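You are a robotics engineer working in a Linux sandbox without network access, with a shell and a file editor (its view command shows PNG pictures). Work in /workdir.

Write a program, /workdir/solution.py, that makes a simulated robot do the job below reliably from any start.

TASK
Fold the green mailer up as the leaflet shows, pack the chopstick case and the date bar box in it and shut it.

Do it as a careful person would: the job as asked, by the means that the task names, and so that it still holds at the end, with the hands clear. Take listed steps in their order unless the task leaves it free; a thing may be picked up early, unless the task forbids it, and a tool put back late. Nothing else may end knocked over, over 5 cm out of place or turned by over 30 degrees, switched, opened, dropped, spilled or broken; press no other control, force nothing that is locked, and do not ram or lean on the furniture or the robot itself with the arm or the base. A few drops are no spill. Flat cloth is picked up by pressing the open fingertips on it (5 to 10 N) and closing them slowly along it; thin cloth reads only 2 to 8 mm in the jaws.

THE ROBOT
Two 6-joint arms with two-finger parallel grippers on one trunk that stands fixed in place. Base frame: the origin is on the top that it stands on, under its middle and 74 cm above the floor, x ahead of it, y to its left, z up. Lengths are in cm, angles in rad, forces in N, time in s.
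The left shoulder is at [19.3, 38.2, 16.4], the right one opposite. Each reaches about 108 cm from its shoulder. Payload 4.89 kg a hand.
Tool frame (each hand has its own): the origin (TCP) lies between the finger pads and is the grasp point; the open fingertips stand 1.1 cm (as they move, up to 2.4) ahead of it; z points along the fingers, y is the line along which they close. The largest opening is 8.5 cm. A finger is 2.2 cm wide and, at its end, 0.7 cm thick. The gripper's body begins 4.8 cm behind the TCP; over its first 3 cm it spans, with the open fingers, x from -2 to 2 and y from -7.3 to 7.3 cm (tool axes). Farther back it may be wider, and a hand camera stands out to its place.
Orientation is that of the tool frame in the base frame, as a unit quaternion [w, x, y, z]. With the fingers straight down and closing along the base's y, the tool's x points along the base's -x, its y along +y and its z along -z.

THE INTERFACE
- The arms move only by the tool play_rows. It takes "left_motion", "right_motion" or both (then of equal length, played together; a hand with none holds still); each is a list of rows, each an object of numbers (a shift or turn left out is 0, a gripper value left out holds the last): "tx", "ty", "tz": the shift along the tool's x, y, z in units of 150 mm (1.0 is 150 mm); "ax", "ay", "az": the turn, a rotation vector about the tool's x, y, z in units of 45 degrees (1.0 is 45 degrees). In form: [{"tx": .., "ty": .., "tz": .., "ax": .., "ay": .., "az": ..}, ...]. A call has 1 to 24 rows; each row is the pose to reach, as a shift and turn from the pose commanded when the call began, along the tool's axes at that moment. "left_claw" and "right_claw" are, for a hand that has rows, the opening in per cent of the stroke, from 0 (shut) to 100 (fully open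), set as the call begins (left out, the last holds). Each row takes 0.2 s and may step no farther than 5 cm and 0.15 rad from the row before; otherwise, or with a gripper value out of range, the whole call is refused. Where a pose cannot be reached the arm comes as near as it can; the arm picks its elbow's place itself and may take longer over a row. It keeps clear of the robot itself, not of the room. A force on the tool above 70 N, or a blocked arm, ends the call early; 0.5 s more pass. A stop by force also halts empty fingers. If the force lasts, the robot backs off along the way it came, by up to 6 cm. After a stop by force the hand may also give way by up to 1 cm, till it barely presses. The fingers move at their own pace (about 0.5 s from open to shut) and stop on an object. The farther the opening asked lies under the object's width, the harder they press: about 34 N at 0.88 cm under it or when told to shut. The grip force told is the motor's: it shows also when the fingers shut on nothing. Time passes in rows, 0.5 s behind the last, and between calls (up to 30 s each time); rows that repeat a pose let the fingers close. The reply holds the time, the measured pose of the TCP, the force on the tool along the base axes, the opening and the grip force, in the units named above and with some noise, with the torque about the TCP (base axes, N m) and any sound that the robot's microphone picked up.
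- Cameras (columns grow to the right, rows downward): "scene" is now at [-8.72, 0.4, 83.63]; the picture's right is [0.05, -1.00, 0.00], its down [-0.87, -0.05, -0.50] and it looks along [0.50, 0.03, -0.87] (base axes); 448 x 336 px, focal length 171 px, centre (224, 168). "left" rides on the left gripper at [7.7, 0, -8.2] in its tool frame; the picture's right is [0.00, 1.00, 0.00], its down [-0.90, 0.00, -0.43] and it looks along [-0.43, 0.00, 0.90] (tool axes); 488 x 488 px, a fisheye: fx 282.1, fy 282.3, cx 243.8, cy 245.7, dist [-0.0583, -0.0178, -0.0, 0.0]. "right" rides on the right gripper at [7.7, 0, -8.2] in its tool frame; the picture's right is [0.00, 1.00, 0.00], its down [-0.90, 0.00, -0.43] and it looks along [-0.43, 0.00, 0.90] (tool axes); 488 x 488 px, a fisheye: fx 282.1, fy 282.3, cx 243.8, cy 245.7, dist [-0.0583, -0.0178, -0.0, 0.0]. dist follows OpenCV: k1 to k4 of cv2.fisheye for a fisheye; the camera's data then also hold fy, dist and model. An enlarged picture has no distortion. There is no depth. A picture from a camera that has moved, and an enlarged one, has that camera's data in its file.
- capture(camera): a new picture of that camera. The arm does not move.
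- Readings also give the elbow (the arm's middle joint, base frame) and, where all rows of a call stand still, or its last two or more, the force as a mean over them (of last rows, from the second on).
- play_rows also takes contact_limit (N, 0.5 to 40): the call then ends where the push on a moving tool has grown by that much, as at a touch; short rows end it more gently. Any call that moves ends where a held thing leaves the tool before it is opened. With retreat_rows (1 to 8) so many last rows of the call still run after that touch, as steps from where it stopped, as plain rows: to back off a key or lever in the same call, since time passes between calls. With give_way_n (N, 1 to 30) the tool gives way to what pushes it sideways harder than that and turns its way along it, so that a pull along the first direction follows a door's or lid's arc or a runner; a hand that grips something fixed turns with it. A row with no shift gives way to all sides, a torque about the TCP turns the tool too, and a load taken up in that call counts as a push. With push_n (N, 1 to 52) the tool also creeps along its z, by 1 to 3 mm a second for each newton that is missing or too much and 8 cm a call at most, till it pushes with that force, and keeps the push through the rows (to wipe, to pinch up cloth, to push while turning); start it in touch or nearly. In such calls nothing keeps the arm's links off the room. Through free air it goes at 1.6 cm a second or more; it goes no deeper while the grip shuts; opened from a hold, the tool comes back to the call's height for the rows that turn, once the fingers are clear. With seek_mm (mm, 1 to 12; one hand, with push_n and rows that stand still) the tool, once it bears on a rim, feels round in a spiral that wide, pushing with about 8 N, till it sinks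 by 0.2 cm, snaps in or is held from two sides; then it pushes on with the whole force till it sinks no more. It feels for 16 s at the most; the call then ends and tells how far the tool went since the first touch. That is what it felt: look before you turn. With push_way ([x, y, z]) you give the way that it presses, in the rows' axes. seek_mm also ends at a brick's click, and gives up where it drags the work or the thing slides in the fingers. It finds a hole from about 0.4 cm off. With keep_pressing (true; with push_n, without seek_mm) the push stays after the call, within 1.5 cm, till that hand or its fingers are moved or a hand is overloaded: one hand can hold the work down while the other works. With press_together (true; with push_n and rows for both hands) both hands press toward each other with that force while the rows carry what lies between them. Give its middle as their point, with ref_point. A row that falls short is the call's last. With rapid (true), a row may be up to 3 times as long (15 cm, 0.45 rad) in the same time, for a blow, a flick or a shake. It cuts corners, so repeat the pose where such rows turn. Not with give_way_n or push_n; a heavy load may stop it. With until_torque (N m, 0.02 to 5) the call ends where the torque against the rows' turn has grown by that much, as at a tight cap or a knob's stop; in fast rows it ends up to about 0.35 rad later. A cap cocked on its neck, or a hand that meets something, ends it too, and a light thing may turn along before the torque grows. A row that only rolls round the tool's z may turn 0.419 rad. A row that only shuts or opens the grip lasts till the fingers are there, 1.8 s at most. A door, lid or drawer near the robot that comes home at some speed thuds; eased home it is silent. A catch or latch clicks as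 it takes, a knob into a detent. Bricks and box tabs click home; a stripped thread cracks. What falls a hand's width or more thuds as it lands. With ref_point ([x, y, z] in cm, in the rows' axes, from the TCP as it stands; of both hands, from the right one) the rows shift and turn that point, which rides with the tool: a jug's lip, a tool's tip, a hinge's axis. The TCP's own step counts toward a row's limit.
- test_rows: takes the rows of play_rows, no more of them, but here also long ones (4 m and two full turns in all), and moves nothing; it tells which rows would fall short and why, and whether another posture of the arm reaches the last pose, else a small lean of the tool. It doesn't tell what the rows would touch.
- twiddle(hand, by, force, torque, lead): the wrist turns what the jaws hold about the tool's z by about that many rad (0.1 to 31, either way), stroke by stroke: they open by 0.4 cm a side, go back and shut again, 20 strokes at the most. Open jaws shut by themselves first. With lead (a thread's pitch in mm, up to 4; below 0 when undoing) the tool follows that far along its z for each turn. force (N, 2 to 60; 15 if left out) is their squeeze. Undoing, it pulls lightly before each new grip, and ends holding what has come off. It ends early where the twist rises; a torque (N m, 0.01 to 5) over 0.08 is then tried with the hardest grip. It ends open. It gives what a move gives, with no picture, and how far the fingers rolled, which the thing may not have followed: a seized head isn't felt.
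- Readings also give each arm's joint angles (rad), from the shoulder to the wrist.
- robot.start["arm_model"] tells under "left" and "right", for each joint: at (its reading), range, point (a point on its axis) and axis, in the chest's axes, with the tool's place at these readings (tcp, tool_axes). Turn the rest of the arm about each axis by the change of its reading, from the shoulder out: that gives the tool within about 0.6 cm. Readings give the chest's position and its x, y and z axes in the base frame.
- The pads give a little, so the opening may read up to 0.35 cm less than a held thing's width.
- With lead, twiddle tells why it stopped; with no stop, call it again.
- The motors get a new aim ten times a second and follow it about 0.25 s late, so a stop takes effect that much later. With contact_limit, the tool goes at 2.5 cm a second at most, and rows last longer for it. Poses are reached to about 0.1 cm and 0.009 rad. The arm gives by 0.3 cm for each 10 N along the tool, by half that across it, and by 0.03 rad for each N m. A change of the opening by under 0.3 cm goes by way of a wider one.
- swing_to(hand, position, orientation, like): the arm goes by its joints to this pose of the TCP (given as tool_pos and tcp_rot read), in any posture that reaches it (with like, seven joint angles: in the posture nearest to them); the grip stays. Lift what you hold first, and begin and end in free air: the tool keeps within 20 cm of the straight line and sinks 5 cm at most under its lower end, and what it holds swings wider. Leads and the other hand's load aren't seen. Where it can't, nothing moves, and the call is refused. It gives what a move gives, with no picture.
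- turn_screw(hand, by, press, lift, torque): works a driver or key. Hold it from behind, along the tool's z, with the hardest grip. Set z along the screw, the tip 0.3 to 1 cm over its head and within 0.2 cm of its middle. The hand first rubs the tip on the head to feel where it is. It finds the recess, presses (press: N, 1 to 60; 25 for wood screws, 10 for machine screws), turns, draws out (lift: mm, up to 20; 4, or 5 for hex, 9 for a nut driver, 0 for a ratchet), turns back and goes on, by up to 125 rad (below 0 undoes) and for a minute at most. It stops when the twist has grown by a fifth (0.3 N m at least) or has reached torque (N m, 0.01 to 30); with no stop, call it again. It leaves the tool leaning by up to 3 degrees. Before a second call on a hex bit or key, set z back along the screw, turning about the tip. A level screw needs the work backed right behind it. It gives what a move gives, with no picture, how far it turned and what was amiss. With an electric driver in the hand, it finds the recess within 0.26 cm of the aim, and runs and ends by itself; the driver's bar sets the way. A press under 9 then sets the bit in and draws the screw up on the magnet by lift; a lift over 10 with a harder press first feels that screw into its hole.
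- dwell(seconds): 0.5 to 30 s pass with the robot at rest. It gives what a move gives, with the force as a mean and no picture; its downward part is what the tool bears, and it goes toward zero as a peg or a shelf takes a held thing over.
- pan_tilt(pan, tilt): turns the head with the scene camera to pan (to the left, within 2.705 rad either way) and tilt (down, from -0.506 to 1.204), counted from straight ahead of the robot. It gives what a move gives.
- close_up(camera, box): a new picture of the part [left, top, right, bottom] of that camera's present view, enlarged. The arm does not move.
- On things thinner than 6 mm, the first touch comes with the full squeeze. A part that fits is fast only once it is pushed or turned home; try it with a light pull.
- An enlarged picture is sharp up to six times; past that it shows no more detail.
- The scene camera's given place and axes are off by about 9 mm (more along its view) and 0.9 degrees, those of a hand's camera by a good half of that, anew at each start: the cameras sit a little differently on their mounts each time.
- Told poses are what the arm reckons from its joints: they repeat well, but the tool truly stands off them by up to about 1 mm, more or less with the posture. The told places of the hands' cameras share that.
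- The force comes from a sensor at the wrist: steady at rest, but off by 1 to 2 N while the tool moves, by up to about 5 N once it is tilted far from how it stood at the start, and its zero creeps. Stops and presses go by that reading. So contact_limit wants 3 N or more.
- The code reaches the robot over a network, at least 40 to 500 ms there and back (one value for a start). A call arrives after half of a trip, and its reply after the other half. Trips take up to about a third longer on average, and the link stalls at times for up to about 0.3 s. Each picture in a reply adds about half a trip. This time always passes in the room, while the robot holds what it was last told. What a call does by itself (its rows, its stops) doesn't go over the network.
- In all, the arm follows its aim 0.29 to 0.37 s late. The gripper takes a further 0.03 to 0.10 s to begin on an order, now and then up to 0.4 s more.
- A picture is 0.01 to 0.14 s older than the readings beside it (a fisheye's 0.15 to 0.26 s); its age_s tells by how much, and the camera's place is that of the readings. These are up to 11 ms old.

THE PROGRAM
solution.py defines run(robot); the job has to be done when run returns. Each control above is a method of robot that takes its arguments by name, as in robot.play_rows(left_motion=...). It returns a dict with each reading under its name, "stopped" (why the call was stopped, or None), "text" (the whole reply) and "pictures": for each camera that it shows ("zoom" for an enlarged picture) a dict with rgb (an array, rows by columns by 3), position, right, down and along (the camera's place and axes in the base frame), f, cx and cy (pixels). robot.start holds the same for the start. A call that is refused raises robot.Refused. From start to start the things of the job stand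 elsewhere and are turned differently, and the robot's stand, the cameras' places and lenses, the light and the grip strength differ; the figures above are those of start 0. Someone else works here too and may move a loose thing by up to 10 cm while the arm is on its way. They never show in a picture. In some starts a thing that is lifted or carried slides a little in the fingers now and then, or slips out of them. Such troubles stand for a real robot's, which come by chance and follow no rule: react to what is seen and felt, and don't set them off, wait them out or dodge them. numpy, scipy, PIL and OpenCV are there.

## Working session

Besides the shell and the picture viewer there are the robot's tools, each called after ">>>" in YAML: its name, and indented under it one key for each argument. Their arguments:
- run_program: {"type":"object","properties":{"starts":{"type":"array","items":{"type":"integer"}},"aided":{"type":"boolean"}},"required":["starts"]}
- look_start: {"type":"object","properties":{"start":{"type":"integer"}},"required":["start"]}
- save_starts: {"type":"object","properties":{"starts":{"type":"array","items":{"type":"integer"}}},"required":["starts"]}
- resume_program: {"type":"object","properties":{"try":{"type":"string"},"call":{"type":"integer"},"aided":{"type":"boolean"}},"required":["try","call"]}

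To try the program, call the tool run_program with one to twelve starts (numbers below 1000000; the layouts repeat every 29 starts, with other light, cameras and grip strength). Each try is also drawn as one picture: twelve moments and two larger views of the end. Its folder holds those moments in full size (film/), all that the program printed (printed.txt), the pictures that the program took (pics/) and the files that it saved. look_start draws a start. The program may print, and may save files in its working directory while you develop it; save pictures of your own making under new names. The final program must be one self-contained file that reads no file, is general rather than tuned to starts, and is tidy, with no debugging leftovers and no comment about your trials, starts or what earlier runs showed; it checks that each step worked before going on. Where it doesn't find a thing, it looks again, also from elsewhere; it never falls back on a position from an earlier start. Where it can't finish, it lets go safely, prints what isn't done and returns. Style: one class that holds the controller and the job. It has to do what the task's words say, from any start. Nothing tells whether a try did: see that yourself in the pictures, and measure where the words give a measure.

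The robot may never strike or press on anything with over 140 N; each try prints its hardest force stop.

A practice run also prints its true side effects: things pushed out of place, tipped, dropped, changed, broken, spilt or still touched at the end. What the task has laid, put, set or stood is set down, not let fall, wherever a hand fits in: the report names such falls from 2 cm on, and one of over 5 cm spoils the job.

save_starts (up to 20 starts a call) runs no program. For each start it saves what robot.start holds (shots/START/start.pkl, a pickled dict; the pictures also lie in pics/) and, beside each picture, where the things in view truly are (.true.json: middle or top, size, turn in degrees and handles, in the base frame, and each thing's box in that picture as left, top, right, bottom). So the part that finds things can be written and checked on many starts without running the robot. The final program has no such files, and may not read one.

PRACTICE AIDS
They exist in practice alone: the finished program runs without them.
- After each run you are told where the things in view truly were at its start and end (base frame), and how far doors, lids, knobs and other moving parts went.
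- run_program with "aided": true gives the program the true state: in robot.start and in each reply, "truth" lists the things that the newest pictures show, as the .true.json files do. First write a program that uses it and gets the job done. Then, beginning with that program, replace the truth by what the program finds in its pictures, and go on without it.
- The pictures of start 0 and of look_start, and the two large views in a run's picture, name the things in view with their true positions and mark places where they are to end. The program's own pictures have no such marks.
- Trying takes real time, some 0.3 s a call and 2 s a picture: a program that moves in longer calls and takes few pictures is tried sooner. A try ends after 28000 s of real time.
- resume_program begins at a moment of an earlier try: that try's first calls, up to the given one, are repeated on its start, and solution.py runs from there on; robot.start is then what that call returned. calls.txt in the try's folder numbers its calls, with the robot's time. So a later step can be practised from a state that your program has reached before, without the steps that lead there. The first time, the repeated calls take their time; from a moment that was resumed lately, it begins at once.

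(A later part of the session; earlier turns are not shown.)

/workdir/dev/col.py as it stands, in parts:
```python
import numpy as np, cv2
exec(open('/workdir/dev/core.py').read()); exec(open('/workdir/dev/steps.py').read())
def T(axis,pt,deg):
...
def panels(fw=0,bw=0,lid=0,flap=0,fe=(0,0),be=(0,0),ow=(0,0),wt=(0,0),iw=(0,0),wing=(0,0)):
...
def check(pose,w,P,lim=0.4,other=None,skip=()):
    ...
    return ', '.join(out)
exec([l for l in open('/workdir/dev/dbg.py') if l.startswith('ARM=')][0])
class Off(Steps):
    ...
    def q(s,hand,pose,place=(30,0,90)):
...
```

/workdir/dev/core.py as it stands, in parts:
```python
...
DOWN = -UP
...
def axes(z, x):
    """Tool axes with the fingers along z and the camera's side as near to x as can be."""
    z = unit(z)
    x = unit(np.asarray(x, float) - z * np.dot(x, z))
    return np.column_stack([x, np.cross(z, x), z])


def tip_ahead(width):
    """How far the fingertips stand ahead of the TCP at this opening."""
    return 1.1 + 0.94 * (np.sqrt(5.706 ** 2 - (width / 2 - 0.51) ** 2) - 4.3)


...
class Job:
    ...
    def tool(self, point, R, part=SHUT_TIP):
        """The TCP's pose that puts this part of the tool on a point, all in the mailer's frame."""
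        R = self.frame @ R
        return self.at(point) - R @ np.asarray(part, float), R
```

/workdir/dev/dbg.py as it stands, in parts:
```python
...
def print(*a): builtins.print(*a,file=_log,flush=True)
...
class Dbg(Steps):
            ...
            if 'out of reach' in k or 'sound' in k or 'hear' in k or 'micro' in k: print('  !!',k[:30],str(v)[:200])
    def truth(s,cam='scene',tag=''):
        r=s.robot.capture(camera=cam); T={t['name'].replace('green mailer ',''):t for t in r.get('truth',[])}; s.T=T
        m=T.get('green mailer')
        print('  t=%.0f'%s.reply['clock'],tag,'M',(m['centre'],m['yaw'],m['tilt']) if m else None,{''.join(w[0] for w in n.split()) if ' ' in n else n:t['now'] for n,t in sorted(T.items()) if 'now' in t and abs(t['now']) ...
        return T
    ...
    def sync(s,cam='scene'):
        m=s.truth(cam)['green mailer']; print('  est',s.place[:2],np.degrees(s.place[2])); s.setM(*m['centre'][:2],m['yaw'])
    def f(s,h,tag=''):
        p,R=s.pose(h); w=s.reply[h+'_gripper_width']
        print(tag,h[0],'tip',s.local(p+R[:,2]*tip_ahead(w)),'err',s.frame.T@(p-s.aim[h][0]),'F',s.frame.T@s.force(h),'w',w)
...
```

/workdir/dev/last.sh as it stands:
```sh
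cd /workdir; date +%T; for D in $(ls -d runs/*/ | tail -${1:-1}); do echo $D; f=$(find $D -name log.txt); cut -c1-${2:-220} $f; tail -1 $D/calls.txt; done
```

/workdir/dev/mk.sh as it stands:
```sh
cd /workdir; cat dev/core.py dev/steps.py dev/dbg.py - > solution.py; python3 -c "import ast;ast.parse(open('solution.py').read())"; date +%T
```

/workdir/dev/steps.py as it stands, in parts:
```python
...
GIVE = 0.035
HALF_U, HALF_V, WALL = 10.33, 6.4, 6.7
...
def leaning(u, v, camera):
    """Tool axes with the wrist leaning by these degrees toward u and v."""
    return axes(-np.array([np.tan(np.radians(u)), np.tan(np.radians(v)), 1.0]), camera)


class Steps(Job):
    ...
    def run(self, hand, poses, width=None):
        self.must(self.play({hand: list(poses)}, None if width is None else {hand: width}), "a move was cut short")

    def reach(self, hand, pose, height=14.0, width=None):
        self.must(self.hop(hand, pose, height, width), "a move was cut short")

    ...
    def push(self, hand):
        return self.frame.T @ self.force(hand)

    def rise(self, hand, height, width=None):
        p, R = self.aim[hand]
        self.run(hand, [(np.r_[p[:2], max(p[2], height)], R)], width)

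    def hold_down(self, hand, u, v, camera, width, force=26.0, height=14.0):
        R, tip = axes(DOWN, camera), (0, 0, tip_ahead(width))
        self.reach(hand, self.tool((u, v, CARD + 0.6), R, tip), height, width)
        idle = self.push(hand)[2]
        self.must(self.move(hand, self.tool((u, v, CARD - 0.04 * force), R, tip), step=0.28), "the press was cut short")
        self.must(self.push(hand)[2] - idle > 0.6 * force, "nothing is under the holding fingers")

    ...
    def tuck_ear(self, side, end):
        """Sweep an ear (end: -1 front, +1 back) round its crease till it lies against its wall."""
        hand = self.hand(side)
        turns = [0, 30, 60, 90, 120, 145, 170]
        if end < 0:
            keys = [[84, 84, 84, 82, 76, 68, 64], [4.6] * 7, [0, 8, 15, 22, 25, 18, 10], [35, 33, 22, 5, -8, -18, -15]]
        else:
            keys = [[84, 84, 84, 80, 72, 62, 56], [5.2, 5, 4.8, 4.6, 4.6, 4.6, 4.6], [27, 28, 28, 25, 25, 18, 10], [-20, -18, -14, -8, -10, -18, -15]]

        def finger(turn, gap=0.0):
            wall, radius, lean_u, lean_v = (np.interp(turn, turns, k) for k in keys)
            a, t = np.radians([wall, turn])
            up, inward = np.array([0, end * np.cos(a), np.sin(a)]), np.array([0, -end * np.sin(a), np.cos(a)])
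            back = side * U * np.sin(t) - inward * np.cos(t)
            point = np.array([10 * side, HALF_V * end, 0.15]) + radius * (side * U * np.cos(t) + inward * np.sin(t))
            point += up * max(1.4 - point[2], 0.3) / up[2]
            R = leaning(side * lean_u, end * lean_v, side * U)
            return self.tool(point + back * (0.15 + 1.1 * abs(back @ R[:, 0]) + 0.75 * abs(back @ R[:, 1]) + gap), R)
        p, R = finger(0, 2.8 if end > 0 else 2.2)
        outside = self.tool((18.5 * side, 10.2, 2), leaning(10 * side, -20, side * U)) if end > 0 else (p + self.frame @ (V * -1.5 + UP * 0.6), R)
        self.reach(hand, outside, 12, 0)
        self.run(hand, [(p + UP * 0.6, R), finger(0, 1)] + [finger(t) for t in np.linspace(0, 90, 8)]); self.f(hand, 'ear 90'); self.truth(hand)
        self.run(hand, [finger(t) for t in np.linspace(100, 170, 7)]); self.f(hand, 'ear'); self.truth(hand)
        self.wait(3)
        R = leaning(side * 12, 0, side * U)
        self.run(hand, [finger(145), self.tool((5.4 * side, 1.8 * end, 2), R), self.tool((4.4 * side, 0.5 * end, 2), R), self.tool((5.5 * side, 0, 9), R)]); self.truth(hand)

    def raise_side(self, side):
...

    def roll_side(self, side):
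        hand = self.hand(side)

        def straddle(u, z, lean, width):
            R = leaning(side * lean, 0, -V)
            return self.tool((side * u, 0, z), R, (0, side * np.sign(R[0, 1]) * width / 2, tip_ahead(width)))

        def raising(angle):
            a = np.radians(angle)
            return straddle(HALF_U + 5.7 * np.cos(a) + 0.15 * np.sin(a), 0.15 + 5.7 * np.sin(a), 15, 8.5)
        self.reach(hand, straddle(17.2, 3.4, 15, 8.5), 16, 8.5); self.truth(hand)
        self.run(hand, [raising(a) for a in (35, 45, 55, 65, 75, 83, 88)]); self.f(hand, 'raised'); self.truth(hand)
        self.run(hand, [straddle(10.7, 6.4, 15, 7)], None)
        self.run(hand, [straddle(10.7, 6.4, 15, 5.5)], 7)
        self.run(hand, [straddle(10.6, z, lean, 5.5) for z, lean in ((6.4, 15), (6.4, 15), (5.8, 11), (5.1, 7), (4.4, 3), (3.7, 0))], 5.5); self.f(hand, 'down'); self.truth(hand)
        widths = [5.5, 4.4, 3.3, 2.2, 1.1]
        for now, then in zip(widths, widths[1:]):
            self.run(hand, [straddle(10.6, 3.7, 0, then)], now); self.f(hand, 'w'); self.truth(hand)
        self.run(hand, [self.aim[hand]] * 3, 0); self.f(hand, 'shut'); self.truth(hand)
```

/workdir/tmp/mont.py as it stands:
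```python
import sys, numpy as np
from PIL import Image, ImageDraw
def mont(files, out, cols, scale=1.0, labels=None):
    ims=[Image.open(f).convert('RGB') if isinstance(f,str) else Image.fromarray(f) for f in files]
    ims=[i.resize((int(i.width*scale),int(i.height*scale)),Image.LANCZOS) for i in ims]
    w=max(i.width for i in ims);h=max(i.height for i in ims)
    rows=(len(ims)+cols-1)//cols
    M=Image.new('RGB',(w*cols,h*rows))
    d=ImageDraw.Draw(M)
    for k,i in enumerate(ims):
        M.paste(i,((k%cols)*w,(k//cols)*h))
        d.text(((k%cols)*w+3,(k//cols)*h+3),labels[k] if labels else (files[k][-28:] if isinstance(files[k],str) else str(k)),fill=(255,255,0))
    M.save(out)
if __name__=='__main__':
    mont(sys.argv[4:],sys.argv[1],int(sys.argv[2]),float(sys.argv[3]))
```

>>> resume_program:
  try: "021_start0"
  call: 59
  aided: true

```text
start 0: the program ran to its end; ended at 199 s after 58 calls; force stops 0; side effects: parcel is still touched; picture: runs/025_start0/film.png
truly, at the start (base frame, cm): green mailer middle [25.3, 2.1, 0.2], turned 79.0 degrees; chopstick case middle [20.5, -36.6, 1.0], turned 145.0 degrees; green mailer inside top [24.9, 2.2, 0.3], turned 79.0 degrees; date bar box middle [19.1, 33.5, 1.0], turned 45.0 degrees; green mailer left front ear middle [32.4, -12.4, 0.2], turned to -0.0 degrees (shut 90.0, open 0.0); green mailer front wall middle [34.9, 0.3, 0.2], turned to 0.0 degrees (shut 90.0, open 0.0)
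truly, at the end (base frame, cm): green mailer middle [29.9, -0.1, 0.2], turned 90.0 degrees; chopstick case middle [20.5, -36.6, 1.0], turned 145.0 degrees; green mailer inside top [29.5, -0.1, 0.3], turned 90.0 degrees; date bar box middle [19.1, 33.5, 1.0], turned 45.0 degrees; green mailer left outer wall middle [29.9, -13.8, 0.2], turned to 0.1 degrees (shut 90.0, open 0.0); green mailer right inner wall middle [29.9, 14.3, 7.8], turned to 79.2 degrees (shut 90.0, open 0.0); green mailer front wall middle [37.4, -0.1, 3.3], turned to 70.6 degrees (shut 90.0, open 0.0); green mailer left front ear middle [37.4, -12.9, 3.2], turned to -0.7 degrees (shut 90.0, open 0.0); green mailer back wall middle [21.7, -0.1, 3.0], turned to 58.4 degrees (shut 90.0, open 0.0); green mailer left back ear middle [21.8, -12.9, 2.9], turned to 0.1 degrees (shut 90.0, open 0.0); green mailer left wall top middle [29.9, -17.5, 0.2], turned to -0.0 degrees (shut 90.0, open 0.0); green mailer right wall top middle [29.9, 15.7, 4.7], turned to 0.5 degrees (shut 90.0, open 0.0); green mailer right front ear middle [34.6, 9.5, 4.1], turned to 99.0 degrees (shut 90.0, open 0.0); green mailer right outer wall middle [29.9, 12.9, 2.3], turned to 39.7 degrees (shut 90.0, open 0.0); green mailer right lid wing middle [16.7, 11.6, 11.3], turned to 1.3 degrees (shut 90.0, open 0.0); green mailer left inner wall middle [29.9, -21.1, 0.2], turned to -0.0 degrees (shut 90.0, open 0.0)
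truly, parts that move: green mailer left front ear turns from 90 (shut) to 0 (open) degrees: -0 at the start, -0.7 to -0 on the way, -0.7 at the end; green mailer front wall turns from 90 (shut) to 0 (open) degrees: 0 at the start, 0 to 82.6 on the way, 70.6 at the end; green mailer left outer wall turns from 90 (shut) to 0 (open) degrees: 0 at the start, 0 to 0.1 on the way, 0.1 at the end; green mailer left back ear turns from 90 (shut) to 0 (open) degrees: 0.1 at the start, 0.1 to 0.1 on the way, 0.1 at the end; green mailer back wall turns from 90 (shut) to 0 (open) degrees: 65.4 at the start, 55.4 to 76.4 on the way, 58.4 at the end; green mailer left wall top turns from 90 (shut) to 0 (open) degrees: -0 at the start, -0 to -0 on the way, -0 at the end; green mailer left inner wall turns from 90 (shut) to 0 (open) degrees: -0 at the start, -0 to -0 on the way, -0 at the end; green mailer right front ear turns from 90 (shut) to 0 (open) degrees: -0.7 at the start, -0.7 to 172 on the way, 99 at the end
```

```bash
cd /workdir && bash dev/last.sh 1 200
```

```text
14:29:50
runs/025_start0/
  t=120  M ([29.9, -0.1, 0.2], 90.0, 0) {'bw': 65.4, 'fw': 82.5}
  est [0. 0.] 0.0
ear 90 l tip [11.12  1.87  1.38] err [-0.04 -0.07 -0.01] F [ 2.9  0.4 -0.3] w 0.0
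  t=125  M ([29.9, -0.1, 0.2], 90.0, 0) {'bw': 76.4, 'fw': 82.2, 'rbe': 90.1, 'rlw': 1.4}
ear l tip [5.56 5.6  1.72] err [-0.03 -0.11 -0.05] F [ 1.1 -1.  -0.9] w 0.0
  t=127  M ([29.9, -0.1, 0.2], 90.0, 0) {'bw': 60.3, 'fw': 82.2, 'rbe': 168.0, 'rlw': 1.4}
  t=133  M ([29.9, -0.1, 0.2], 90.0, 0) {'bw': 60.3, 'fw': 82.2, 'rbe': 96.6, 'rlw': 1.4}
ear 90 l tip [11.15 -2.01  1.33] err [-0.03 -0.08 -0.07] F [ 2.7  0.  -0.3] w 0.0
  t=138  M ([29.9, -0.1, 0.2], 90.0, 0) {'bw': 60.3, 'fw': 82.1, 'rbe': 96.6, 'rfe': 89.9}
ear l tip [ 5.55 -5.52  1.7 ] err [-0.07 -0.09 -0.03] F [ 1.7  0.6 -1.1] w 0.0
  t=141  M ([29.9, -0.1, 0.2], 90.0, 0) {'bw': 60.5, 'fw': 70.4, 'rbe': 96.6, 'rfe': 172.0}
  t=146  M ([29.9, -0.1, 0.2], 90.0, 0) {'bw': 55.4, 'fw': 70.6, 'rbe': 93.3, 'rfe': 99.1, 'rlw': 1.3}
STOP stopped in row 2 (right hand): the held thing left the tool; the commanded pose is now the measured one
pried off -0.01 l tip [22.07 -0.07  5.68] err [ 0.07 -0.06  0.23] F [ 6.1 -0.1  5.5] w 0.0
inner l tip [13.1  -0.08  0.58] err [-0.13 -0.08  0.03] F [-1.3 -0.6  2. ] w 0.0
  t=172  M ([29.9, -0.1, 0.2], 90.0, 0) {'bw': 55.5, 'fw': 70.6, 'rbe': 93.3, 'rfe': 99.0, 'riw': 89.2, 'rwt': 11.6}
outer l tip [11.65 -0.08  6.64] err [-0.03 -0.07 -0.01] F [2.1 0.  0.5] w 0.0
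  t=176  M ([29.9, -0.1, 0.2], 90.0, 0) {'bw': 56.2, 'fw': 70.6, 'rbe': 108.5, 'rfe': 99.0, 'riw': 79.5, 'rlw': 1.3, 'row': 89.6, 'rwt': 9.8}
  t=178  M ([29.9, -0.1, 0.2], 90.0, 0) {'bw': 56.2, 'fw': 70.6, 'rfe': 99.0, 'riw': 79.5, 'rlw': 1.3, 'row': 43.0, 'rwt': 9.8}
  t=182  M ([29.9, -0.1, 0.2], 90.0, 0) {'bw': 56.2, 'fw': 70.6, 'rfe': 99.0, 'riw': 79.5, 'row': 43.0, 'rwt': 9.8}
raised l tip [ 6.53 -0.06  6.91] err [-0.06 -0.06 -0.05] F [ 3.2  0.8 -1.1] w 8.53
  t=184  M ([29.9, -0.1, 0.2], 90.0, 0) {'bw': 56.6, 'fw': 70.6, 'rfe': 99.0, 'riw': 78.3, 'rlw': 1.3, 'row': 87.6, 'rwt': 9.7}
down l tip [ 7.38 -0.27  4.96] err [-0.46 -0.25  1.01] F [-7.1  1.6 25. ] w 6.59
  t=189  M ([29.9, -0.1, 0.2], 90.0, 0) {'bw': 58.2, 'fw': 70.6, 'rfe': 99.0, 'riw': 94.0, 'rlw': 1.3, 'row': 88.6, 'rwt': -2.8}
w l tip [ 7.91 -0.26  4.93] err [-0.46 -0.24  0.78] F [-8.2 -1.  16.5] w 6.62
  t=190  M ([29.9, -0.1, 0.2], 90.0, 0) {'bw': 58.2, 'fw': 70.6, 'rfe': 99.0, 'riw': 94.0, 'rlw': 1.3, 'row': 83.8}
w l tip [ 8.94 -0.22  4.74] err [-0.03 -0.21  0.41] F [ 2.6  0.  12.7] w 6.8
  t=191  M ([29.9, -0.1, 0.2], 90.0, 0) {'bw': 58.3, 'fw': 70.6, 'rfe': 99.0, 'riw': 94.5, 'row': 76.4}
w l tip [ 9.51 -0.2   4.52] err [-0.01 -0.2   0.25] F [ 2.8 -1.5  7.9] w 6.26
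  t=192  M ([29.9, -0.1, 0.2], 90.0, 0) {'bw': 58.3, 'fw': 70.6, 'rfe': 99.0, 'riw': 88.7, 'row': 75.6, 'rwt': -1.3}
w l tip [10.03 -0.21  4.38] err [-0.04 -0.21  0.08] F [ 1.  -2.3  1.7] w 6.26
  t=194  M ([29.9, -0.1, 0.2], 90.0, 0) {'bw': 58.3, 'fw': 70.6, 'rfe': 99.0, 'riw': 91.4, 'row': 71.3}
shut l tip [10.04 -0.2   4.38] err [-0.03 -0.2   0.08] F [ 1.5 -2.5  2.3] w 6.26
  t=195  M ([29.9, -0.1, 0.2], 90.0, 0) {'bw': 58.3, 'fw': 70.6, 'rfe': 99.0, 'riw': 91.3, 'row': 71.3}
  t=197  M ([29.9, -0.1, 0.2], 90.0, 0) {'bw': 58.3, 'fw': 70.6, 'rfe': 99.0, 'riw': 91.2, 'row': 71.3}
STOP stopped in row 2 (left hand): the held thing left the tool; the commanded pose is now the measured one
  t=199  M ([29.9, -0.1, 0.2], 90.0, 0) {'bw': 58.4, 'fw': 70.6, 'rfe': 99.0, 'riw': 79.2, 'rlw': 1.3, 'row': 39.7}
117 199.2 s capture
```

```bash
cd /workdir && ls runs/025_start0/pics/*.png | tr '\n' ' ' && f=($(ls runs/025_start0/pics/*left.png)) && n=${#f[@]} && python3 tmp/mont.py tmp/m.png 3 0.8 ${f[5]} ${f[7]} ${f[9]} ${f[10]} ${f[11]} ${f[14]}
```

```text
runs/025_start0/pics/080_scene.png runs/025_start0/pics/081_scene.png runs/025_start0/pics/084_left.png runs/025_start0/pics/087_left.png runs/025_start0/pics/090_left.png runs/025_start0/pics/094_left.png runs/025_start0/pics/096_left.png runs/025_start0/pics/100_left.png runs/025_start0/pics/117_left.png runs/025_start0/pics/119_left.png runs/025_start0/pics/121_left.png runs/025_start0/pics/124_left.png runs/025_start0/pics/126_left.png runs/025_start0/pics/130_left.png runs/025_start0/pics/132_left.png runs/025_start0/pics/134_left.png runs/025_start0/pics/137_left.png runs/025_start0/pics/139_left.png runs/025_start0/pics/141_left.png runs/025_start0/pics/143_left.png runs/025_start0/pics/146_scene.png 
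```

View /workdir/tmp/m.png

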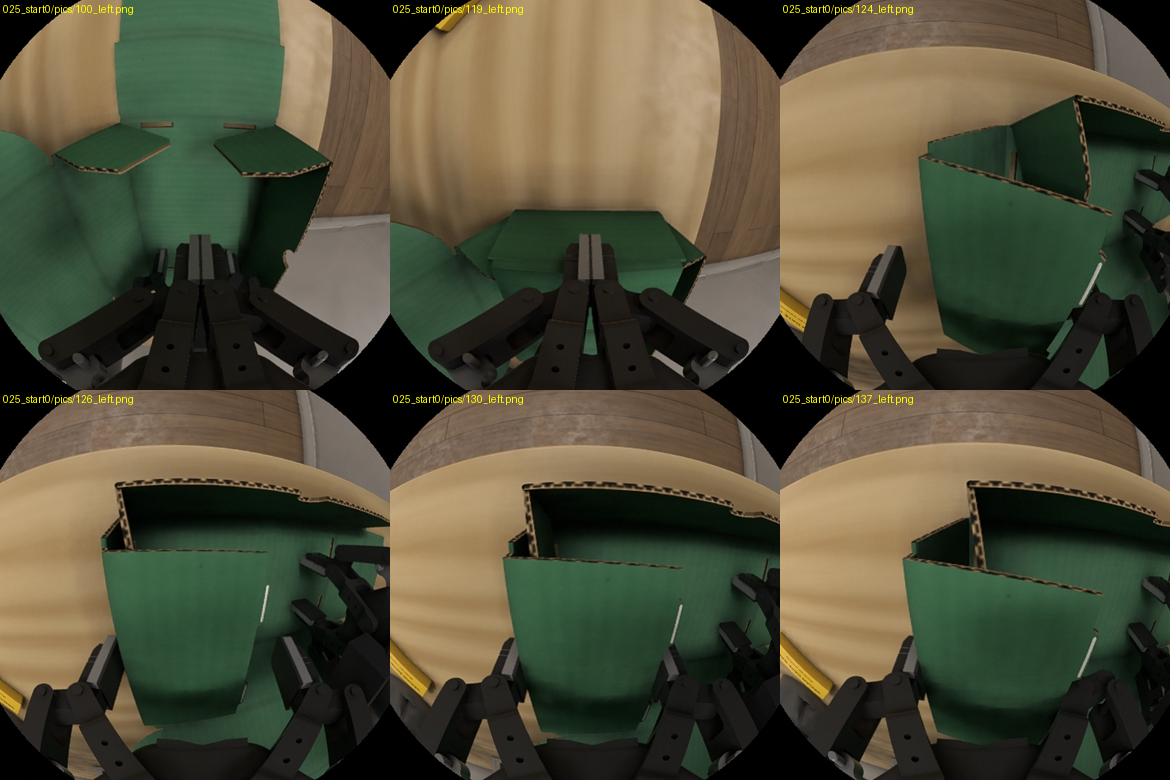

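```bash
cd /workdir && python3 - <<'E'
s=open('dev/steps.py').read()
s=s.replace("p, R = finger(0, 2.8 if end > 0 else 2.2)","p, R = finger(0, 3.4 if end > 0 else 2.6)")
s=s.replace("self.tool((18.5 * side, 10.2, 2), leaning(10 * side, -20, side * U))","self.tool((18.5 * side, 10.8, 2), leaning(10 * side, -20, side * U))")
s=s.replace("""np.linspace(0, 90, 8)]); self.f(hand, 'ear 90'); self.truth(hand)
        self.run(hand, [finger(t) for t in np.linspace(100, 170, 7)]); self.f(hand, 'ear'); self.truth(hand)""","""np.linspace(0, 160, 14)])""")
s=s.replace("self.tool((5.5 * side, 0, 9), R)]); self.truth(hand)","self.tool((5.5 * side, 0, 9), R)])")
i=s.index("    def roll_side")
s=s[:i]+'''    def nudge_front(self, side):
        hand, R = self.hand(side), axes(DOWN, -V)
        at = lambda v: self.tool((6 * side, v - 1.25, 4.6), R)
        self.reach(hand, at(-10.2), 12, 0)
        self.run(hand, [at(v) for v in (-9, -8, -7.2, -6.6, -6.2, -6.2, -6.2, -6.2, -6.2, -7, -8)])

    def hold_back_wall(self, side):
        hand = self.hand(side)

        def ear(wall, back=0.0):
            a = np.radians(wall)
            up, inward = np.array([0, np.cos(a), np.sin(a)]), np.array([0, -np.sin(a), np.cos(a)])
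            R = leaning(0, 90 - wall - 24, -V)
            return self.tool(np.array([10 * side, HALF_V, 0.15]) + 4.0 * inward + 4.0 * up - back * R[:, 2], R, (0, 0, 1.2))
        self.reach(hand, ear(58, 5), 14, 4)
        self.run(hand, [ear(58, 2.5), ear(58)])
        self.run(hand, [ear(58)] * 3, 0); self.f(hand, 'ear pinched')
        idle = self.push(hand)[2]
        self.run(hand, [ear(a) for a in np.linspace(58, 91, 8)]); self.f(hand, 'ear up'); self.truth()
        for _ in range(4):
            missing = 20 - (self.push(hand)[2] - idle)
            if missing < 3:
                break
            p, R = self.aim[hand]
            self.run(hand, [(p + DOWN * min(GIVE * missing, 0.5), R)]); self.f(hand, 'ear press')

    def roll_side(self, side):
        hand = self.hand(side)

        def straddle(u, z, lean, width):
            R = leaning(side * lean, 0, -V)
            return self.tool((side * u, 0, z), R, (0, side * np.sign(R[0, 1]) * width / 2, tip_ahead(width)))
        self.reach(hand, straddle(18.4, 9, 13, 4.5), 14, 4.5)
        self.run(hand, [straddle(u, z, 13, 4.5) for u, z in ((17.4, 7.2), (16.5, 6.4), (15.5, 5.8), (14.3, 5.4), (13.2, 5.3))]); self.f(hand, 'half'); self.truth(hand)
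        self.run(hand, [straddle(u, z, 13, 4.5) for u, z in ((12.2, 5.3), (11.3, 5.3), (10.6, 5.3))]); self.f(hand, 'raised'); self.truth(hand)
        self.run(hand, [straddle(10.6, z, lean, 4.5) for z, lean in ((4.9, 10), (4.4, 7), (3.9, 3), (3.5, 0))]); self.f(hand, 'down'); self.truth(hand)
        for width in (3.6, 2.7, 1.8, 1.0):
            self.run(hand, [straddle(10.55, 3.5, 0, width)], width); self.f(hand, 'w'); self.truth(hand)
        self.run(hand, [self.aim[hand]] * 3, 0); self.f(hand, 'shut'); self.truth(hand)
        self.run(hand, [straddle(10.55, z, 0, 1.0) for z in (3.2, 2.9, 2.6)]); self.f(hand, 'pushed'); self.truth(hand)
'''
open('dev/steps.py','w').write(s)
E
cat > tmp/e2.py <<'E'
import sys; sys.path.insert(0,'/workdir/dev')
from col import *
b=Off(); side=-1
def ear(wall, back=0.0):
    a = np.radians(wall)
    up, inward = np.array([0, np.cos(a), np.sin(a)]), np.array([0, -np.sin(a), np.cos(a)])
    R = leaning(0, 90 - wall - 24, -V)
    return b.tool(np.array([10 * side, HALF_V, 0.15]) + 4.0 * inward + 4.0 * up - back * R[:, 2], R, (0, 0, 1.2))
def straddle(u, z, lean, width):
    R = leaning(lean, 0, -V)
    return b.tool((u, 0, z), R, (0, np.sign(R[0, 1]) * width / 2, tip_ahead(width)))
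for wall,back,w in ((58,5,4),(58,0,4),(75,0,.3),(91,0,.3)):
    p=ear(wall,back); print(wall,b.q('right',p),check(p,w,panels(fw=83,bw=wall,be=(88,88),fe=(88,88)),.6))
for a in ((18.4,9,13,4.5),(13.2,5.3,13,4.5),(10.6,5.3,13,4.5),(10.6,3.5,0,4.5),(10.55,2.6,0,1)):
    p=straddle(*a); print(a,b.q('left',p),check(p,a[3],panels(fw=83,bw=91,be=(88,88),fe=(88,88)),.6,other=(ear(91),.3)))
E
python3 tmp/e2.py
```

```text
58 q6 -137 m 11.7 
58 q6 -138 m  9.7 
75 q6 -147 m 13.8 pad/be- -0.15
91 q6 -155 m 17.5 pad/be- -0.15, knk/fe- 0.45
(18.4, 9, 13, 4.5) q6 -166 m  9.1 
(13.2, 5.3, 13, 4.5) q6 -156 m  9.5 box/wing+ 0.45
(10.6, 5.3, 13, 4.5) q6 -152 m 10.8 pad/fe+ 0.24, pad/be+ 0.27, box/lid 0.48, box/wing+ 0.44
(10.6, 3.5, 0, 4.5) q6 -144 m 14.0 pad/fe+ 0.24, pad/be+ 0.25, box/lid 0.44, box/wing+ 0.44
(10.55, 2.6, 0, 1) q6 -147 m 12.8 pad/fe+ 0.19, pad/be+ 0.20, fol/fe+ 0.49, box/lid 0.45, box/wing+ 0.45
```

```bash
cd /workdir && sed -i 's/return self.tool((side \* u, 0, z), R, (0, side/return self.tool((side * u, -0.7, z), R, (0, side/' dev/steps.py && python3 - <<'E'
s=open('/workdir/dev/steps.py').read()
s=s.replace("    def hold_down(self","""    def park(self, side):
        self.reach(self.hand(side), self.tool((22 * side, -8, 14), axes(DOWN, side * U)))

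    def hold_down(self""")
open('/workdir/dev/steps.py','w').write(s)
E
bash dev/mk.sh <<'E'
def main(b,robot):
    b.sync()
    b.tuck_ear(1,1); b.tuck_ear(1,-1); b.truth('left')
    b.park(1); b.park(-1); b.hold_down('left',6.5,0,U,7,22); b.truth()
    b.tuck_ear(-1,1); b.tuck_ear(-1,-1); b.truth('right')
    b.park(-1); b.park(1); b.hold_down('right',-5,0,-U,4,24); b.sync()
    b.raise_side(1); b.nudge_front(1); b.park(1); b.truth()
    b.hold_back_wall(-1); b.truth()
    b.roll_side(1)
    b.run('left',[b.aim['left']]*3,4); b.truth('left'); b.rise('left',16); b.truth()
E
```

```text
14:58:15
```

>>> resume_program:
  try: "021_start0"
  call: 59
  aided: true

```text
start 0: the program ran to its end; ended at 255 s after 80 calls; force stops 0; side effects: parcel left back ear is still touched; picture: runs/026_start0/film.png
truly, at the start (base frame, cm): green mailer middle [25.3, 2.1, 0.2], turned 79.0 degrees; chopstick case middle [20.5, -36.6, 1.0], turned 145.0 degrees; green mailer inside top [24.9, 2.2, 0.3], turned 79.0 degrees; date bar box middle [19.1, 33.5, 1.0], turned 45.0 degrees; green mailer left front ear middle [32.4, -12.4, 0.2], turned to -0.0 degrees (shut 90.0, open 0.0); green mailer front wall middle [34.9, 0.3, 0.2], turned to 0.0 degrees (shut 90.0, open 0.0)
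truly, at the end (base frame, cm): green mailer middle [30.1, -0.2, 0.2], turned 91.0 degrees; chopstick case middle [20.5, -36.6, 1.0], turned 145.0 degrees; green mailer inside top [29.7, -0.2, 0.3], turned 91.0 degrees; date bar box middle [19.1, 33.5, 1.0], turned 45.0 degrees; green mailer left back ear middle [26.8, -10.3, 3.4], turned to 88.9 degrees (shut 90.0, open 0.0); green mailer left front ear middle [34.2, -10.0, 3.7], turned to 91.8 degrees (shut 90.0, open 0.0); green mailer left outer wall middle [30.4, -13.9, 0.2], turned to 0.3 degrees (shut 90.0, open 0.0); green mailer right lid wing middle [23.3, 11.4, 13.2], turned to 4.8 degrees (shut 90.0, open 0.0); green mailer left lid wing middle [23.6, -12.0, 13.2], turned to 0.1 degrees (shut 90.0, open 0.0); green mailer left wall top middle [30.5, -17.6, 0.2], turned to -0.0 degrees (shut 90.0, open 0.0); green mailer right inner wall middle [29.8, 11.3, 6.8], turned to 90.0 degrees (shut 90.0, open 0.0); green mailer back wall middle [23.7, -0.3, 3.5], turned to 89.9 degrees (shut 90.0, open 0.0); green mailer right wall top middle [29.7, 14.4, 5.7], turned to 25.6 degrees (shut 90.0, open 0.0); green mailer left inner wall middle [30.6, -21.2, 0.2], turned to -0.0 degrees (shut 90.0, open 0.0); green mailer right front ear middle [33.7, 10.1, 3.7], turned to 86.9 degrees (shut 90.0, open 0.0); green mailer lid middle [23.4, -0.3, 13.1], turned to -2.7 degrees (shut 90.0, open 0.0)
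truly, parts that move: green mailer left front ear turns from 90 (shut) to 0 (open) degrees: -0 at the start, -0.7 to 161 on the way, 91.8 at the end; green mailer front wall turns from 90 (shut) to 0 (open) degrees: 0 at the start, 0 to 84.4 on the way, 84.4 at the end; green mailer left outer wall turns from 90 (shut) to 0 (open) degrees: 0 at the start, 0 to 0.5 on the way, 0.3 at the end; green mailer left back ear turns from 90 (shut) to 0 (open) degrees: 0.1 at the start, 0.1 to 158 on the way, 88.9 at the end; green mailer back wall turns from 90 (shut) to 0 (open) degrees: 65.4 at the start, 60.5 to 92.1 on the way, 89.9 at the end; green mailer left wall top turns from 90 (shut) to 0 (open) degrees: -0 at the start, -0 to -0 on the way, -0 at the end; green mailer left inner wall turns from 90 (shut) to 0 (open) degrees: -0 at the start, -0 to -0 on the way, -0 at the end; green mailer right front ear turns from 90 (shut) to 0 (open) degrees: -0.7 at the start, -0.7 to 161.4 on the way, 86.9 at the end
```

```bash
cd /workdir && bash dev/last.sh 1 220
```

```text
15:08:00
runs/026_start0/
  t=120  M ([29.9, -0.1, 0.2], 90.0, 0) {'bw': 65.4, 'fw': 82.5}
  est [0. 0.] 0.0
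  t=144  M ([29.9, -0.1, 0.2], 90.0, 0) {'bw': 64.2, 'fw': 74.4, 'rbe': 86.3, 'rfe': 92.3, 'rlw': 1.3}
STOP stopped in row 3 (right hand): the held thing left the tool; the commanded pose is now the measured one
  t=153  M ([29.9, -0.1, 0.2], 90.0, 0) {'bw': 64.2, 'fw': 74.4, 'rbe': 86.3, 'rfe': 92.2, 'rlw': 1.3}
  t=177  M ([29.9, -0.1, 0.2], 90.0, 0) {'bw': 62.5, 'fw': 75.1, 'lbe': 86.1, 'lfe': 92.1, 'rbe': 86.3, 'rfe': 92.2}
STOP stopped in row 3 (left hand): the held thing left the tool; the commanded pose is now the measured one
  t=186  M ([29.9, -0.1, 0.2], 90.0, 0) {'bw': 62.5, 'fw': 75.1, 'lbe': 86.1, 'lfe': 92.0, 'rbe': 86.3, 'rfe': 92.2}
  est [29.9 -0.1] 90.0
pried off -0.12 l tip [22.06  0.02  5.42] err [ 0.08  0.01 -0.02] F [ 2.2 -0.3  0.5] w 0.0
inner l tip [13.21  0.03  0.64] err [0.01 0.02 0.09] F [-1.1 -0.2  2.9] w 0.0
  t=204  M ([29.9, -0.1, 0.2], 90.0, 0) {'bw': 62.5, 'fw': 75.1, 'lbe': 86.1, 'lfe': 92.0, 'rbe': 86.3, 'rfe': 92.2, 'riw': 89.1, 'rwt': 11.3}
outer l tip [11.67  0.04  6.63] err [ 0.01  0.03 -0.02] F [ 1.8  0.6 -0.2] w 0.0
  t=208  M ([29.9, -0.1, 0.2], 90.0, 0) {'bw': 62.5, 'fw': 75.1, 'lbe': 86.1, 'lfe': 92.0, 'rbe': 90.8, 'rfe': 92.2, 'riw': 87.0, 'rlw': 1.3, 'row': 90.0, 'rwt': 11.0}
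  t=210  M ([29.9, -0.1, 0.2], 90.0, 0) {'bw': 62.5, 'fw': 75.1, 'lbe': 86.1, 'lfe': 92.0, 'rbe': 86.9, 'riw': 87.0, 'rlw': 1.3, 'row': 43.3, 'rwt': 11.0}
  t=221  M ([29.9, -0.1, 0.2], 90.0, 0) {'bw': 62.5, 'fw': 83.5, 'lbe': 86.1, 'lfe': 92.0, 'rbe': 86.9, 'riw': 87.0, 'rwt': 10.9}
STOP stopped in row 3 (right hand): the held thing left the tool; the commanded pose is now the measured one
ear pinched r tip [-9.98  4.98  4.45] err [ 0.02  0.02 -0.01] F [ 0.4  0.6 -0.2] w 0.32
ear up r tip [-9.95  2.84  3.17] err [0.05 0.02 0.19] F [-1.   2.3  6. ] w 0.29
  t=231  M ([29.8, 0.0, 0.2], 92.0, 0) {'bw': 92.1, 'fw': 83.2, 'lbe': 88.4, 'lfe': 91.9, 'riw': 87.0, 'rlw': 1.2, 'rwt': 10.9}
ear press r tip [-9.94  2.84  3.15] err [ 0.05 -0.01  0.65] F [-0.4  5.6 22.8] w 0.29
  t=232  M ([29.8, 0.0, 0.2], 92.0, 0) {'bw': 92.1, 'fw': 83.2, 'lbe': 88.4, 'lfe': 91.9, 'riw': 87.0, 'rlw': 1.2, 'rwt': 10.9}
half l tip [11.06 -0.72  6.19] err [ 0.05 -0.01  0.34] F [ 4.3  1.3 11. ] w 4.75
  t=237  M ([29.9, 0.0, 0.2], 92.0, 0) {'bw': 92.1, 'lbe': 88.4, 'lfe': 91.9, 'rbe': 88.9, 'rfe': 125.5, 'riw': 104.3, 'rlw': 1.2, 'row': 66.6, 'rwt': 12.3}
STOP stopped in row 3 (left hand): the held thing left the tool; the commanded pose is now the measured one
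raised l tip [ 8.64 -0.78  5.89] err [ 0.21 -0.08  0.07] F [ 7.8 -1.9 -0.2] w 4.61
  t=239  M ([29.9, -0.4, 0.2], 91.0, 0) {'bw': 91.8, 'lbe': 90.2, 'lfe': 91.9, 'rbe': 89.4, 'rfe': 92.2, 'riw': 106.4, 'row': 82.9, 'rwt': 9.4}
down l tip [ 8.33 -0.77  4.35] err [ 0.02 -0.07  0.78] F [ 6.3  0.7 19. ] w 4.93
  t=241  M ([30.1, -0.4, 0.2], 90.0, 0) {'fw': 84.4, 'lbe': 90.6, 'lfe': 91.8, 'rbe': 89.4, 'rfe': 88.7, 'riw': 121.6, 'rlw': 3.6, 'row': 85.4, 'rwt': 7.8}
w l tip [ 8.51 -0.8   4.25] err [-0.18 -0.1   0.68] F [-4.1  0.7 15.8] w 4.21
  t=243  M ([30.1, -0.4, 0.2], 90.0, 0) {'bw': 91.1, 'lbe': 90.7, 'lfe': 91.8, 'rbe': 89.4, 'rfe': 89.0, 'riw': 128.8, 'rlw': 7.7, 'row': 86.5, 'rwt': 2.9}
w l tip [ 8.77 -0.82  4.27] err [-0.35 -0.11  0.66] F [-8.3  0.4 13.3] w 3.85
  t=244  M ([30.1, -0.2, 0.2], 91.0, 0) {'bw': 90.9, 'lbe': 89.7, 'lfe': 91.8, 'rbe': 89.4, 'rfe': 89.1, 'riw': 132.0, 'rlw': 10.0, 'row': 87.1, 'rwt': 1.4}
w l tip [ 9.12 -0.79  4.26] err [-0.45 -0.09  0.64] F [-11.2   0.3  13.1] w 3.49
  t=246  M ([30.1, 0.0, 0.2], 91.0, 0) {'bw': 90.4, 'lbe': 88.6, 'lfe': 91.8, 'rbe': 89.5, 'rfe': 89.3, 'riw': 134.9, 'rlw': 13.7, 'row': 87.9, 'rwt': 1.2}
w l tip [ 9.46 -0.73  4.22] err [-0.52 -0.03  0.63] F [-16.4   2.6  13.3] w 3.1
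  t=247  M ([30.2, 0.2, 0.2], 91.0, 0) {'bw': 89.9, 'lbe': 87.5, 'lfe': 91.8, 'rbe': 89.5, 'rfe': 89.4, 'riw': 137.9, 'rlw': 17.8, 'row': 88.8, 'rwt': 1.9}
shut l tip [ 9.91 -0.7   3.88] err [-0.12 -0.    0.38] F [-1.5  1.7  9.7] w 1.58
  t=250  M ([30.2, 0.0, 0.2], 91.0, 0) {'bw': 89.4, 'lbe': 88.1, 'lfe': 91.8, 'rbe': 90.2, 'rfe': 90.0, 'riw': 132.8, 'rlw': 4.8, 'row': 90.5, 'rwt': 32.6}
pushed l tip [10.1  -0.75  3.39] err [ 0.05 -0.05  0.79] F [ 6.9  1.5 21.5] w 0.94
  t=252  M ([30.2, -0.1, 0.2], 91.0, 0) {'bw': 89.5, 'lbe': 88.9, 'lfe': 91.8, 'rbe': 90.0, 'rfe': 90.0, 'riw': 121.1, 'rlw': 4.8, 'row': 90.4, 'rwt': 58.4}
  t=254  M ([30.1, -0.2, 0.2], 91.0, 0) {'bw': 89.7, 'lbe': 89.0, 'lfe': 91.8, 'rbe': 89.5, 'rfe': 89.4, 'riw': 117.1, 'rlw': 4.8, 'row': 88.8, 'rwt': 36.5}
  t=255  M ([30.1, -0.2, 0.2], 91.0, 0) {'bw': 89.9, 'lbe': 88.9, 'lfe': 91.8, 'lid': -2.7, 'rfe': 86.9, 'riw': 90.0, 'rlw': 4.8, 'rwt': 25.6}
139 255.3 s capture
```

```bash
cd /workdir && f=($(ls runs/026_start0/pics/*left.png | tail -11)) && python3 tmp/mont.py tmp/m.png 3 0.8 ${f[1]} ${f[2]} ${f[3]} ${f[7]} ${f[8]} ${f[9]}; ls runs/026_start0/film
```

```text
00_120s.png
01_120s.png
02_130s.png
03_146s.png
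04_163s.png
05_175s.png
06_186s.png
07_198s.png
08_221s.png
09_232s.png
10_245s.png
11_255s.png
```

View /workdir/tmp/m.png

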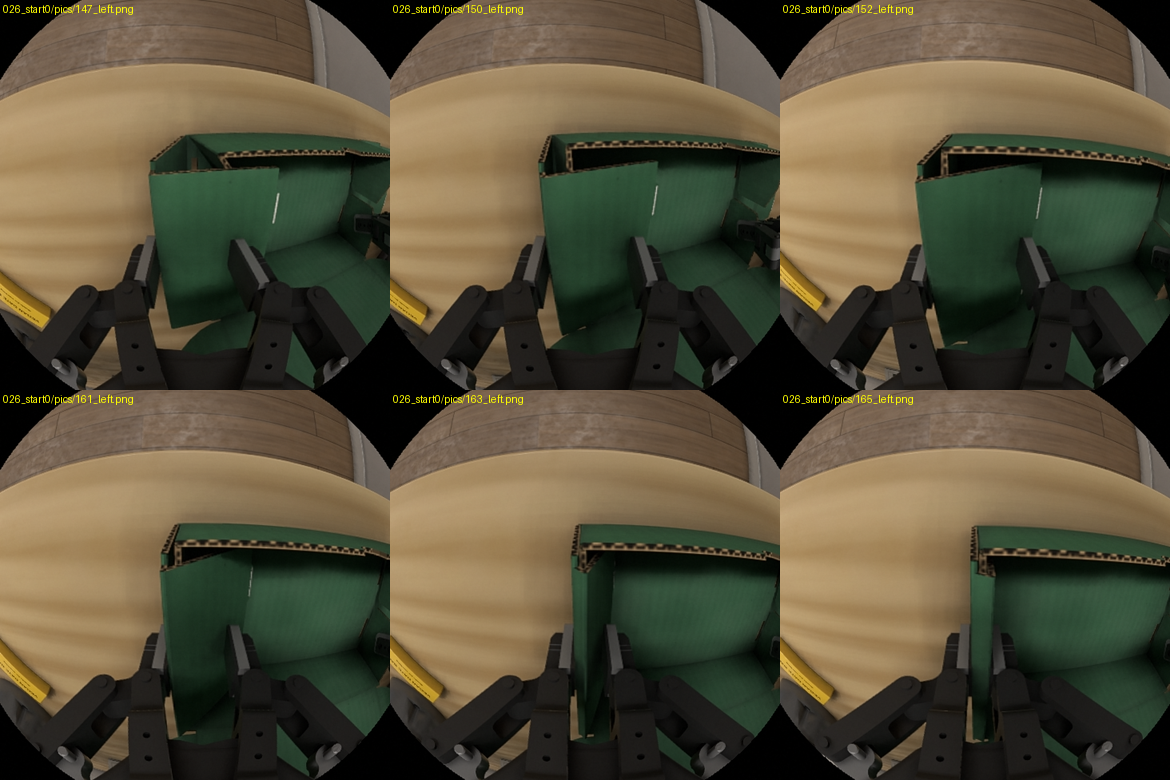

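```bash
cd /workdir && awk '$2>219 && $2<236' runs/026_start0/calls.txt | tr '\n' ';'; python3 - <<'E'
s=open('/workdir/dev/steps.py').read()
i=s.index("        self.reach(hand, straddle(18.4, 9, 13, 4.5), 14, 4.5)")
s=s[:i]+'''        self.reach(hand, straddle(18.4, 9, 13, 4.5), 14, 4.5)
        self.run(hand, [straddle(u, z, 13, 4.5) for u, z in ((17.2, 7.4), (16, 7), (14.8, 6.7), (13.6, 6.5))]); self.f(hand, 'half'); self.truth(hand)
        self.run(hand, [straddle(u, z, 13, 4.5) for u, z in ((12.6, 6.3), (11.6, 6.1), (10.7, 5.9))]); self.f(hand, 'raised'); self.truth(hand)
        self.run(hand, [straddle(10.7, z, lean, 4.5) for z, lean in ((5.4, 10), (4.9, 7), (4.3, 3), (3.7, 0))]); self.f(hand, 'down'); self.truth(hand)
        for width in (3.6, 2.7, 1.8, 1.0):
            self.run(hand, [straddle(10.55, 3.7, 0, width)], max(width - 1, 0)); self.f(hand, 'w'); self.truth(hand)
        for z in (3.1, 2.5, 2.1, 1.7, 1.3):
            self.run(hand, [straddle(10.5, z, 0, 1.0)] * 2); self.f(hand, 'pushed'); self.truth(hand)
'''
open('/workdir/dev/steps.py','w').write(s)
s=open('/workdir/dev/dbg.py').read()
s=s.replace("    def truth(s,cam","""        known=('clock','stopped','text','pictures','truth','chest','head pan')
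        for k,v in s.reply.items():
            if not k.startswith(('left_','right_')+known) and 'out of reach' not in k and 'sound' not in k: print('  ??',k[:60],str(v)[:200])
    def truth(s,cam""")
open('/workdir/dev/dbg.py','w').write(s)
E
bash dev/mk.sh <<'E'
def main(b,robot):
    b.sync()
    b.roll_side(1)
    b.run('left',[b.aim['left']]*3,4); b.truth('left'); b.rise('left',16); b.truth()
E
```

```text
106 220.6 s play_rows;107 220.6 s capture;108 221.8 s play_rows;109 225.7 s play_rows;110 226.8 s play_rows;111 228.3 s play_rows;112 230.6 s play_rows;113 230.7 s capture;114 231.6 s play_rows;115 231.7 s capture;116 235.1 s play_rows;15:09:54
```

>>> resume_program:
  try: "026_start0"
  call: 115
  aided: true

```text
start 0: the program ran to its end; ended at 263 s after 31 calls; force stops 0; side effects: parcel left back ear is still touched; picture: runs/027_start0/film.png
truly, at the start (base frame, cm): green mailer middle [25.3, 2.1, 0.2], turned 79.0 degrees; chopstick case middle [20.5, -36.6, 1.0], turned 145.0 degrees; green mailer inside top [24.9, 2.2, 0.3], turned 79.0 degrees; date bar box middle [19.1, 33.5, 1.0], turned 45.0 degrees; green mailer left front ear middle [32.4, -12.4, 0.2], turned to -0.0 degrees (shut 90.0, open 0.0); green mailer front wall middle [34.9, 0.3, 0.2], turned to 0.0 degrees (shut 90.0, open 0.0)
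truly, at the end (base frame, cm): green mailer middle [29.9, 0.0, 0.2], turned 92.0 degrees; chopstick case middle [20.5, -36.6, 1.0], turned 145.0 degrees; green mailer inside top [29.5, 0.0, 0.3], turned 92.0 degrees; date bar box middle [19.1, 33.5, 1.0], turned 45.0 degrees; green mailer left back ear middle [26.8, -10.2, 3.3], turned to 88.2 degrees (shut 90.0, open 0.0); green mailer left front ear middle [34.1, -9.8, 3.7], turned to 91.8 degrees (shut 90.0, open 0.0); green mailer left outer wall middle [30.3, -13.7, 0.2], turned to 0.4 degrees (shut 90.0, open 0.0); green mailer right lid wing middle [23.5, 11.5, 13.2], turned to 1.2 degrees (shut 90.0, open 0.0); green mailer left lid wing middle [24.3, -11.9, 13.2], turned to 0.1 degrees (shut 90.0, open 0.0); green mailer left wall top middle [30.4, -17.4, 0.2], turned to -0.0 degrees (shut 90.0, open 0.0); green mailer right inner wall middle [29.4, 14.3, 6.7], turned to 89.9 degrees (shut 90.0, open 0.0); green mailer back wall middle [23.6, -0.2, 3.5], turned to 92.0 degrees (shut 90.0, open 0.0); green mailer left inner wall middle [30.6, -21.0, 0.2], turned to -0.0 degrees (shut 90.0, open 0.0); green mailer lid middle [23.9, -0.2, 13.1], turned to -0.5 degrees (shut 90.0, open 0.0); green mailer right front ear middle [33.4, 10.3, 3.7], turned to 86.6 degrees (shut 90.0, open 0.0); green mailer right back ear middle [26.1, 9.9, 3.3], turned to 89.0 degrees (shut 90.0, open 0.0)
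truly, parts that move: green mailer left front ear turns from 90 (shut) to 0 (open) degrees: -0 at the start, -0.7 to 161 on the way, 91.8 at the end; green mailer front wall turns from 90 (shut) to 0 (open) degrees: 0 at the start, 0 to 92.1 on the way, 87.6 at the end; green mailer left outer wall turns from 90 (shut) to 0 (open) degrees: 0 at the start, 0 to 0.5 on the way, 0.4 at the end; green mailer left back ear turns from 90 (shut) to 0 (open) degrees: 0.1 at the start, 0.1 to 158 on the way, 88.2 at the end; green mailer back wall turns from 90 (shut) to 0 (open) degrees: 65.4 at the start, 60.5 to 92.1 on the way, 92 at the end; green mailer left wall top turns from 90 (shut) to 0 (open) degrees: -0 at the start, -0 to -0 on the way, -0 at the end; green mailer left inner wall turns from 90 (shut) to 0 (open) degrees: -0 at the start, -0 to -0 on the way, -0 at the end; green mailer right front ear turns from 90 (shut) to 0 (open) degrees: -0.7 at the start, -0.7 to 161.4 on the way, 86.6 at the end
```

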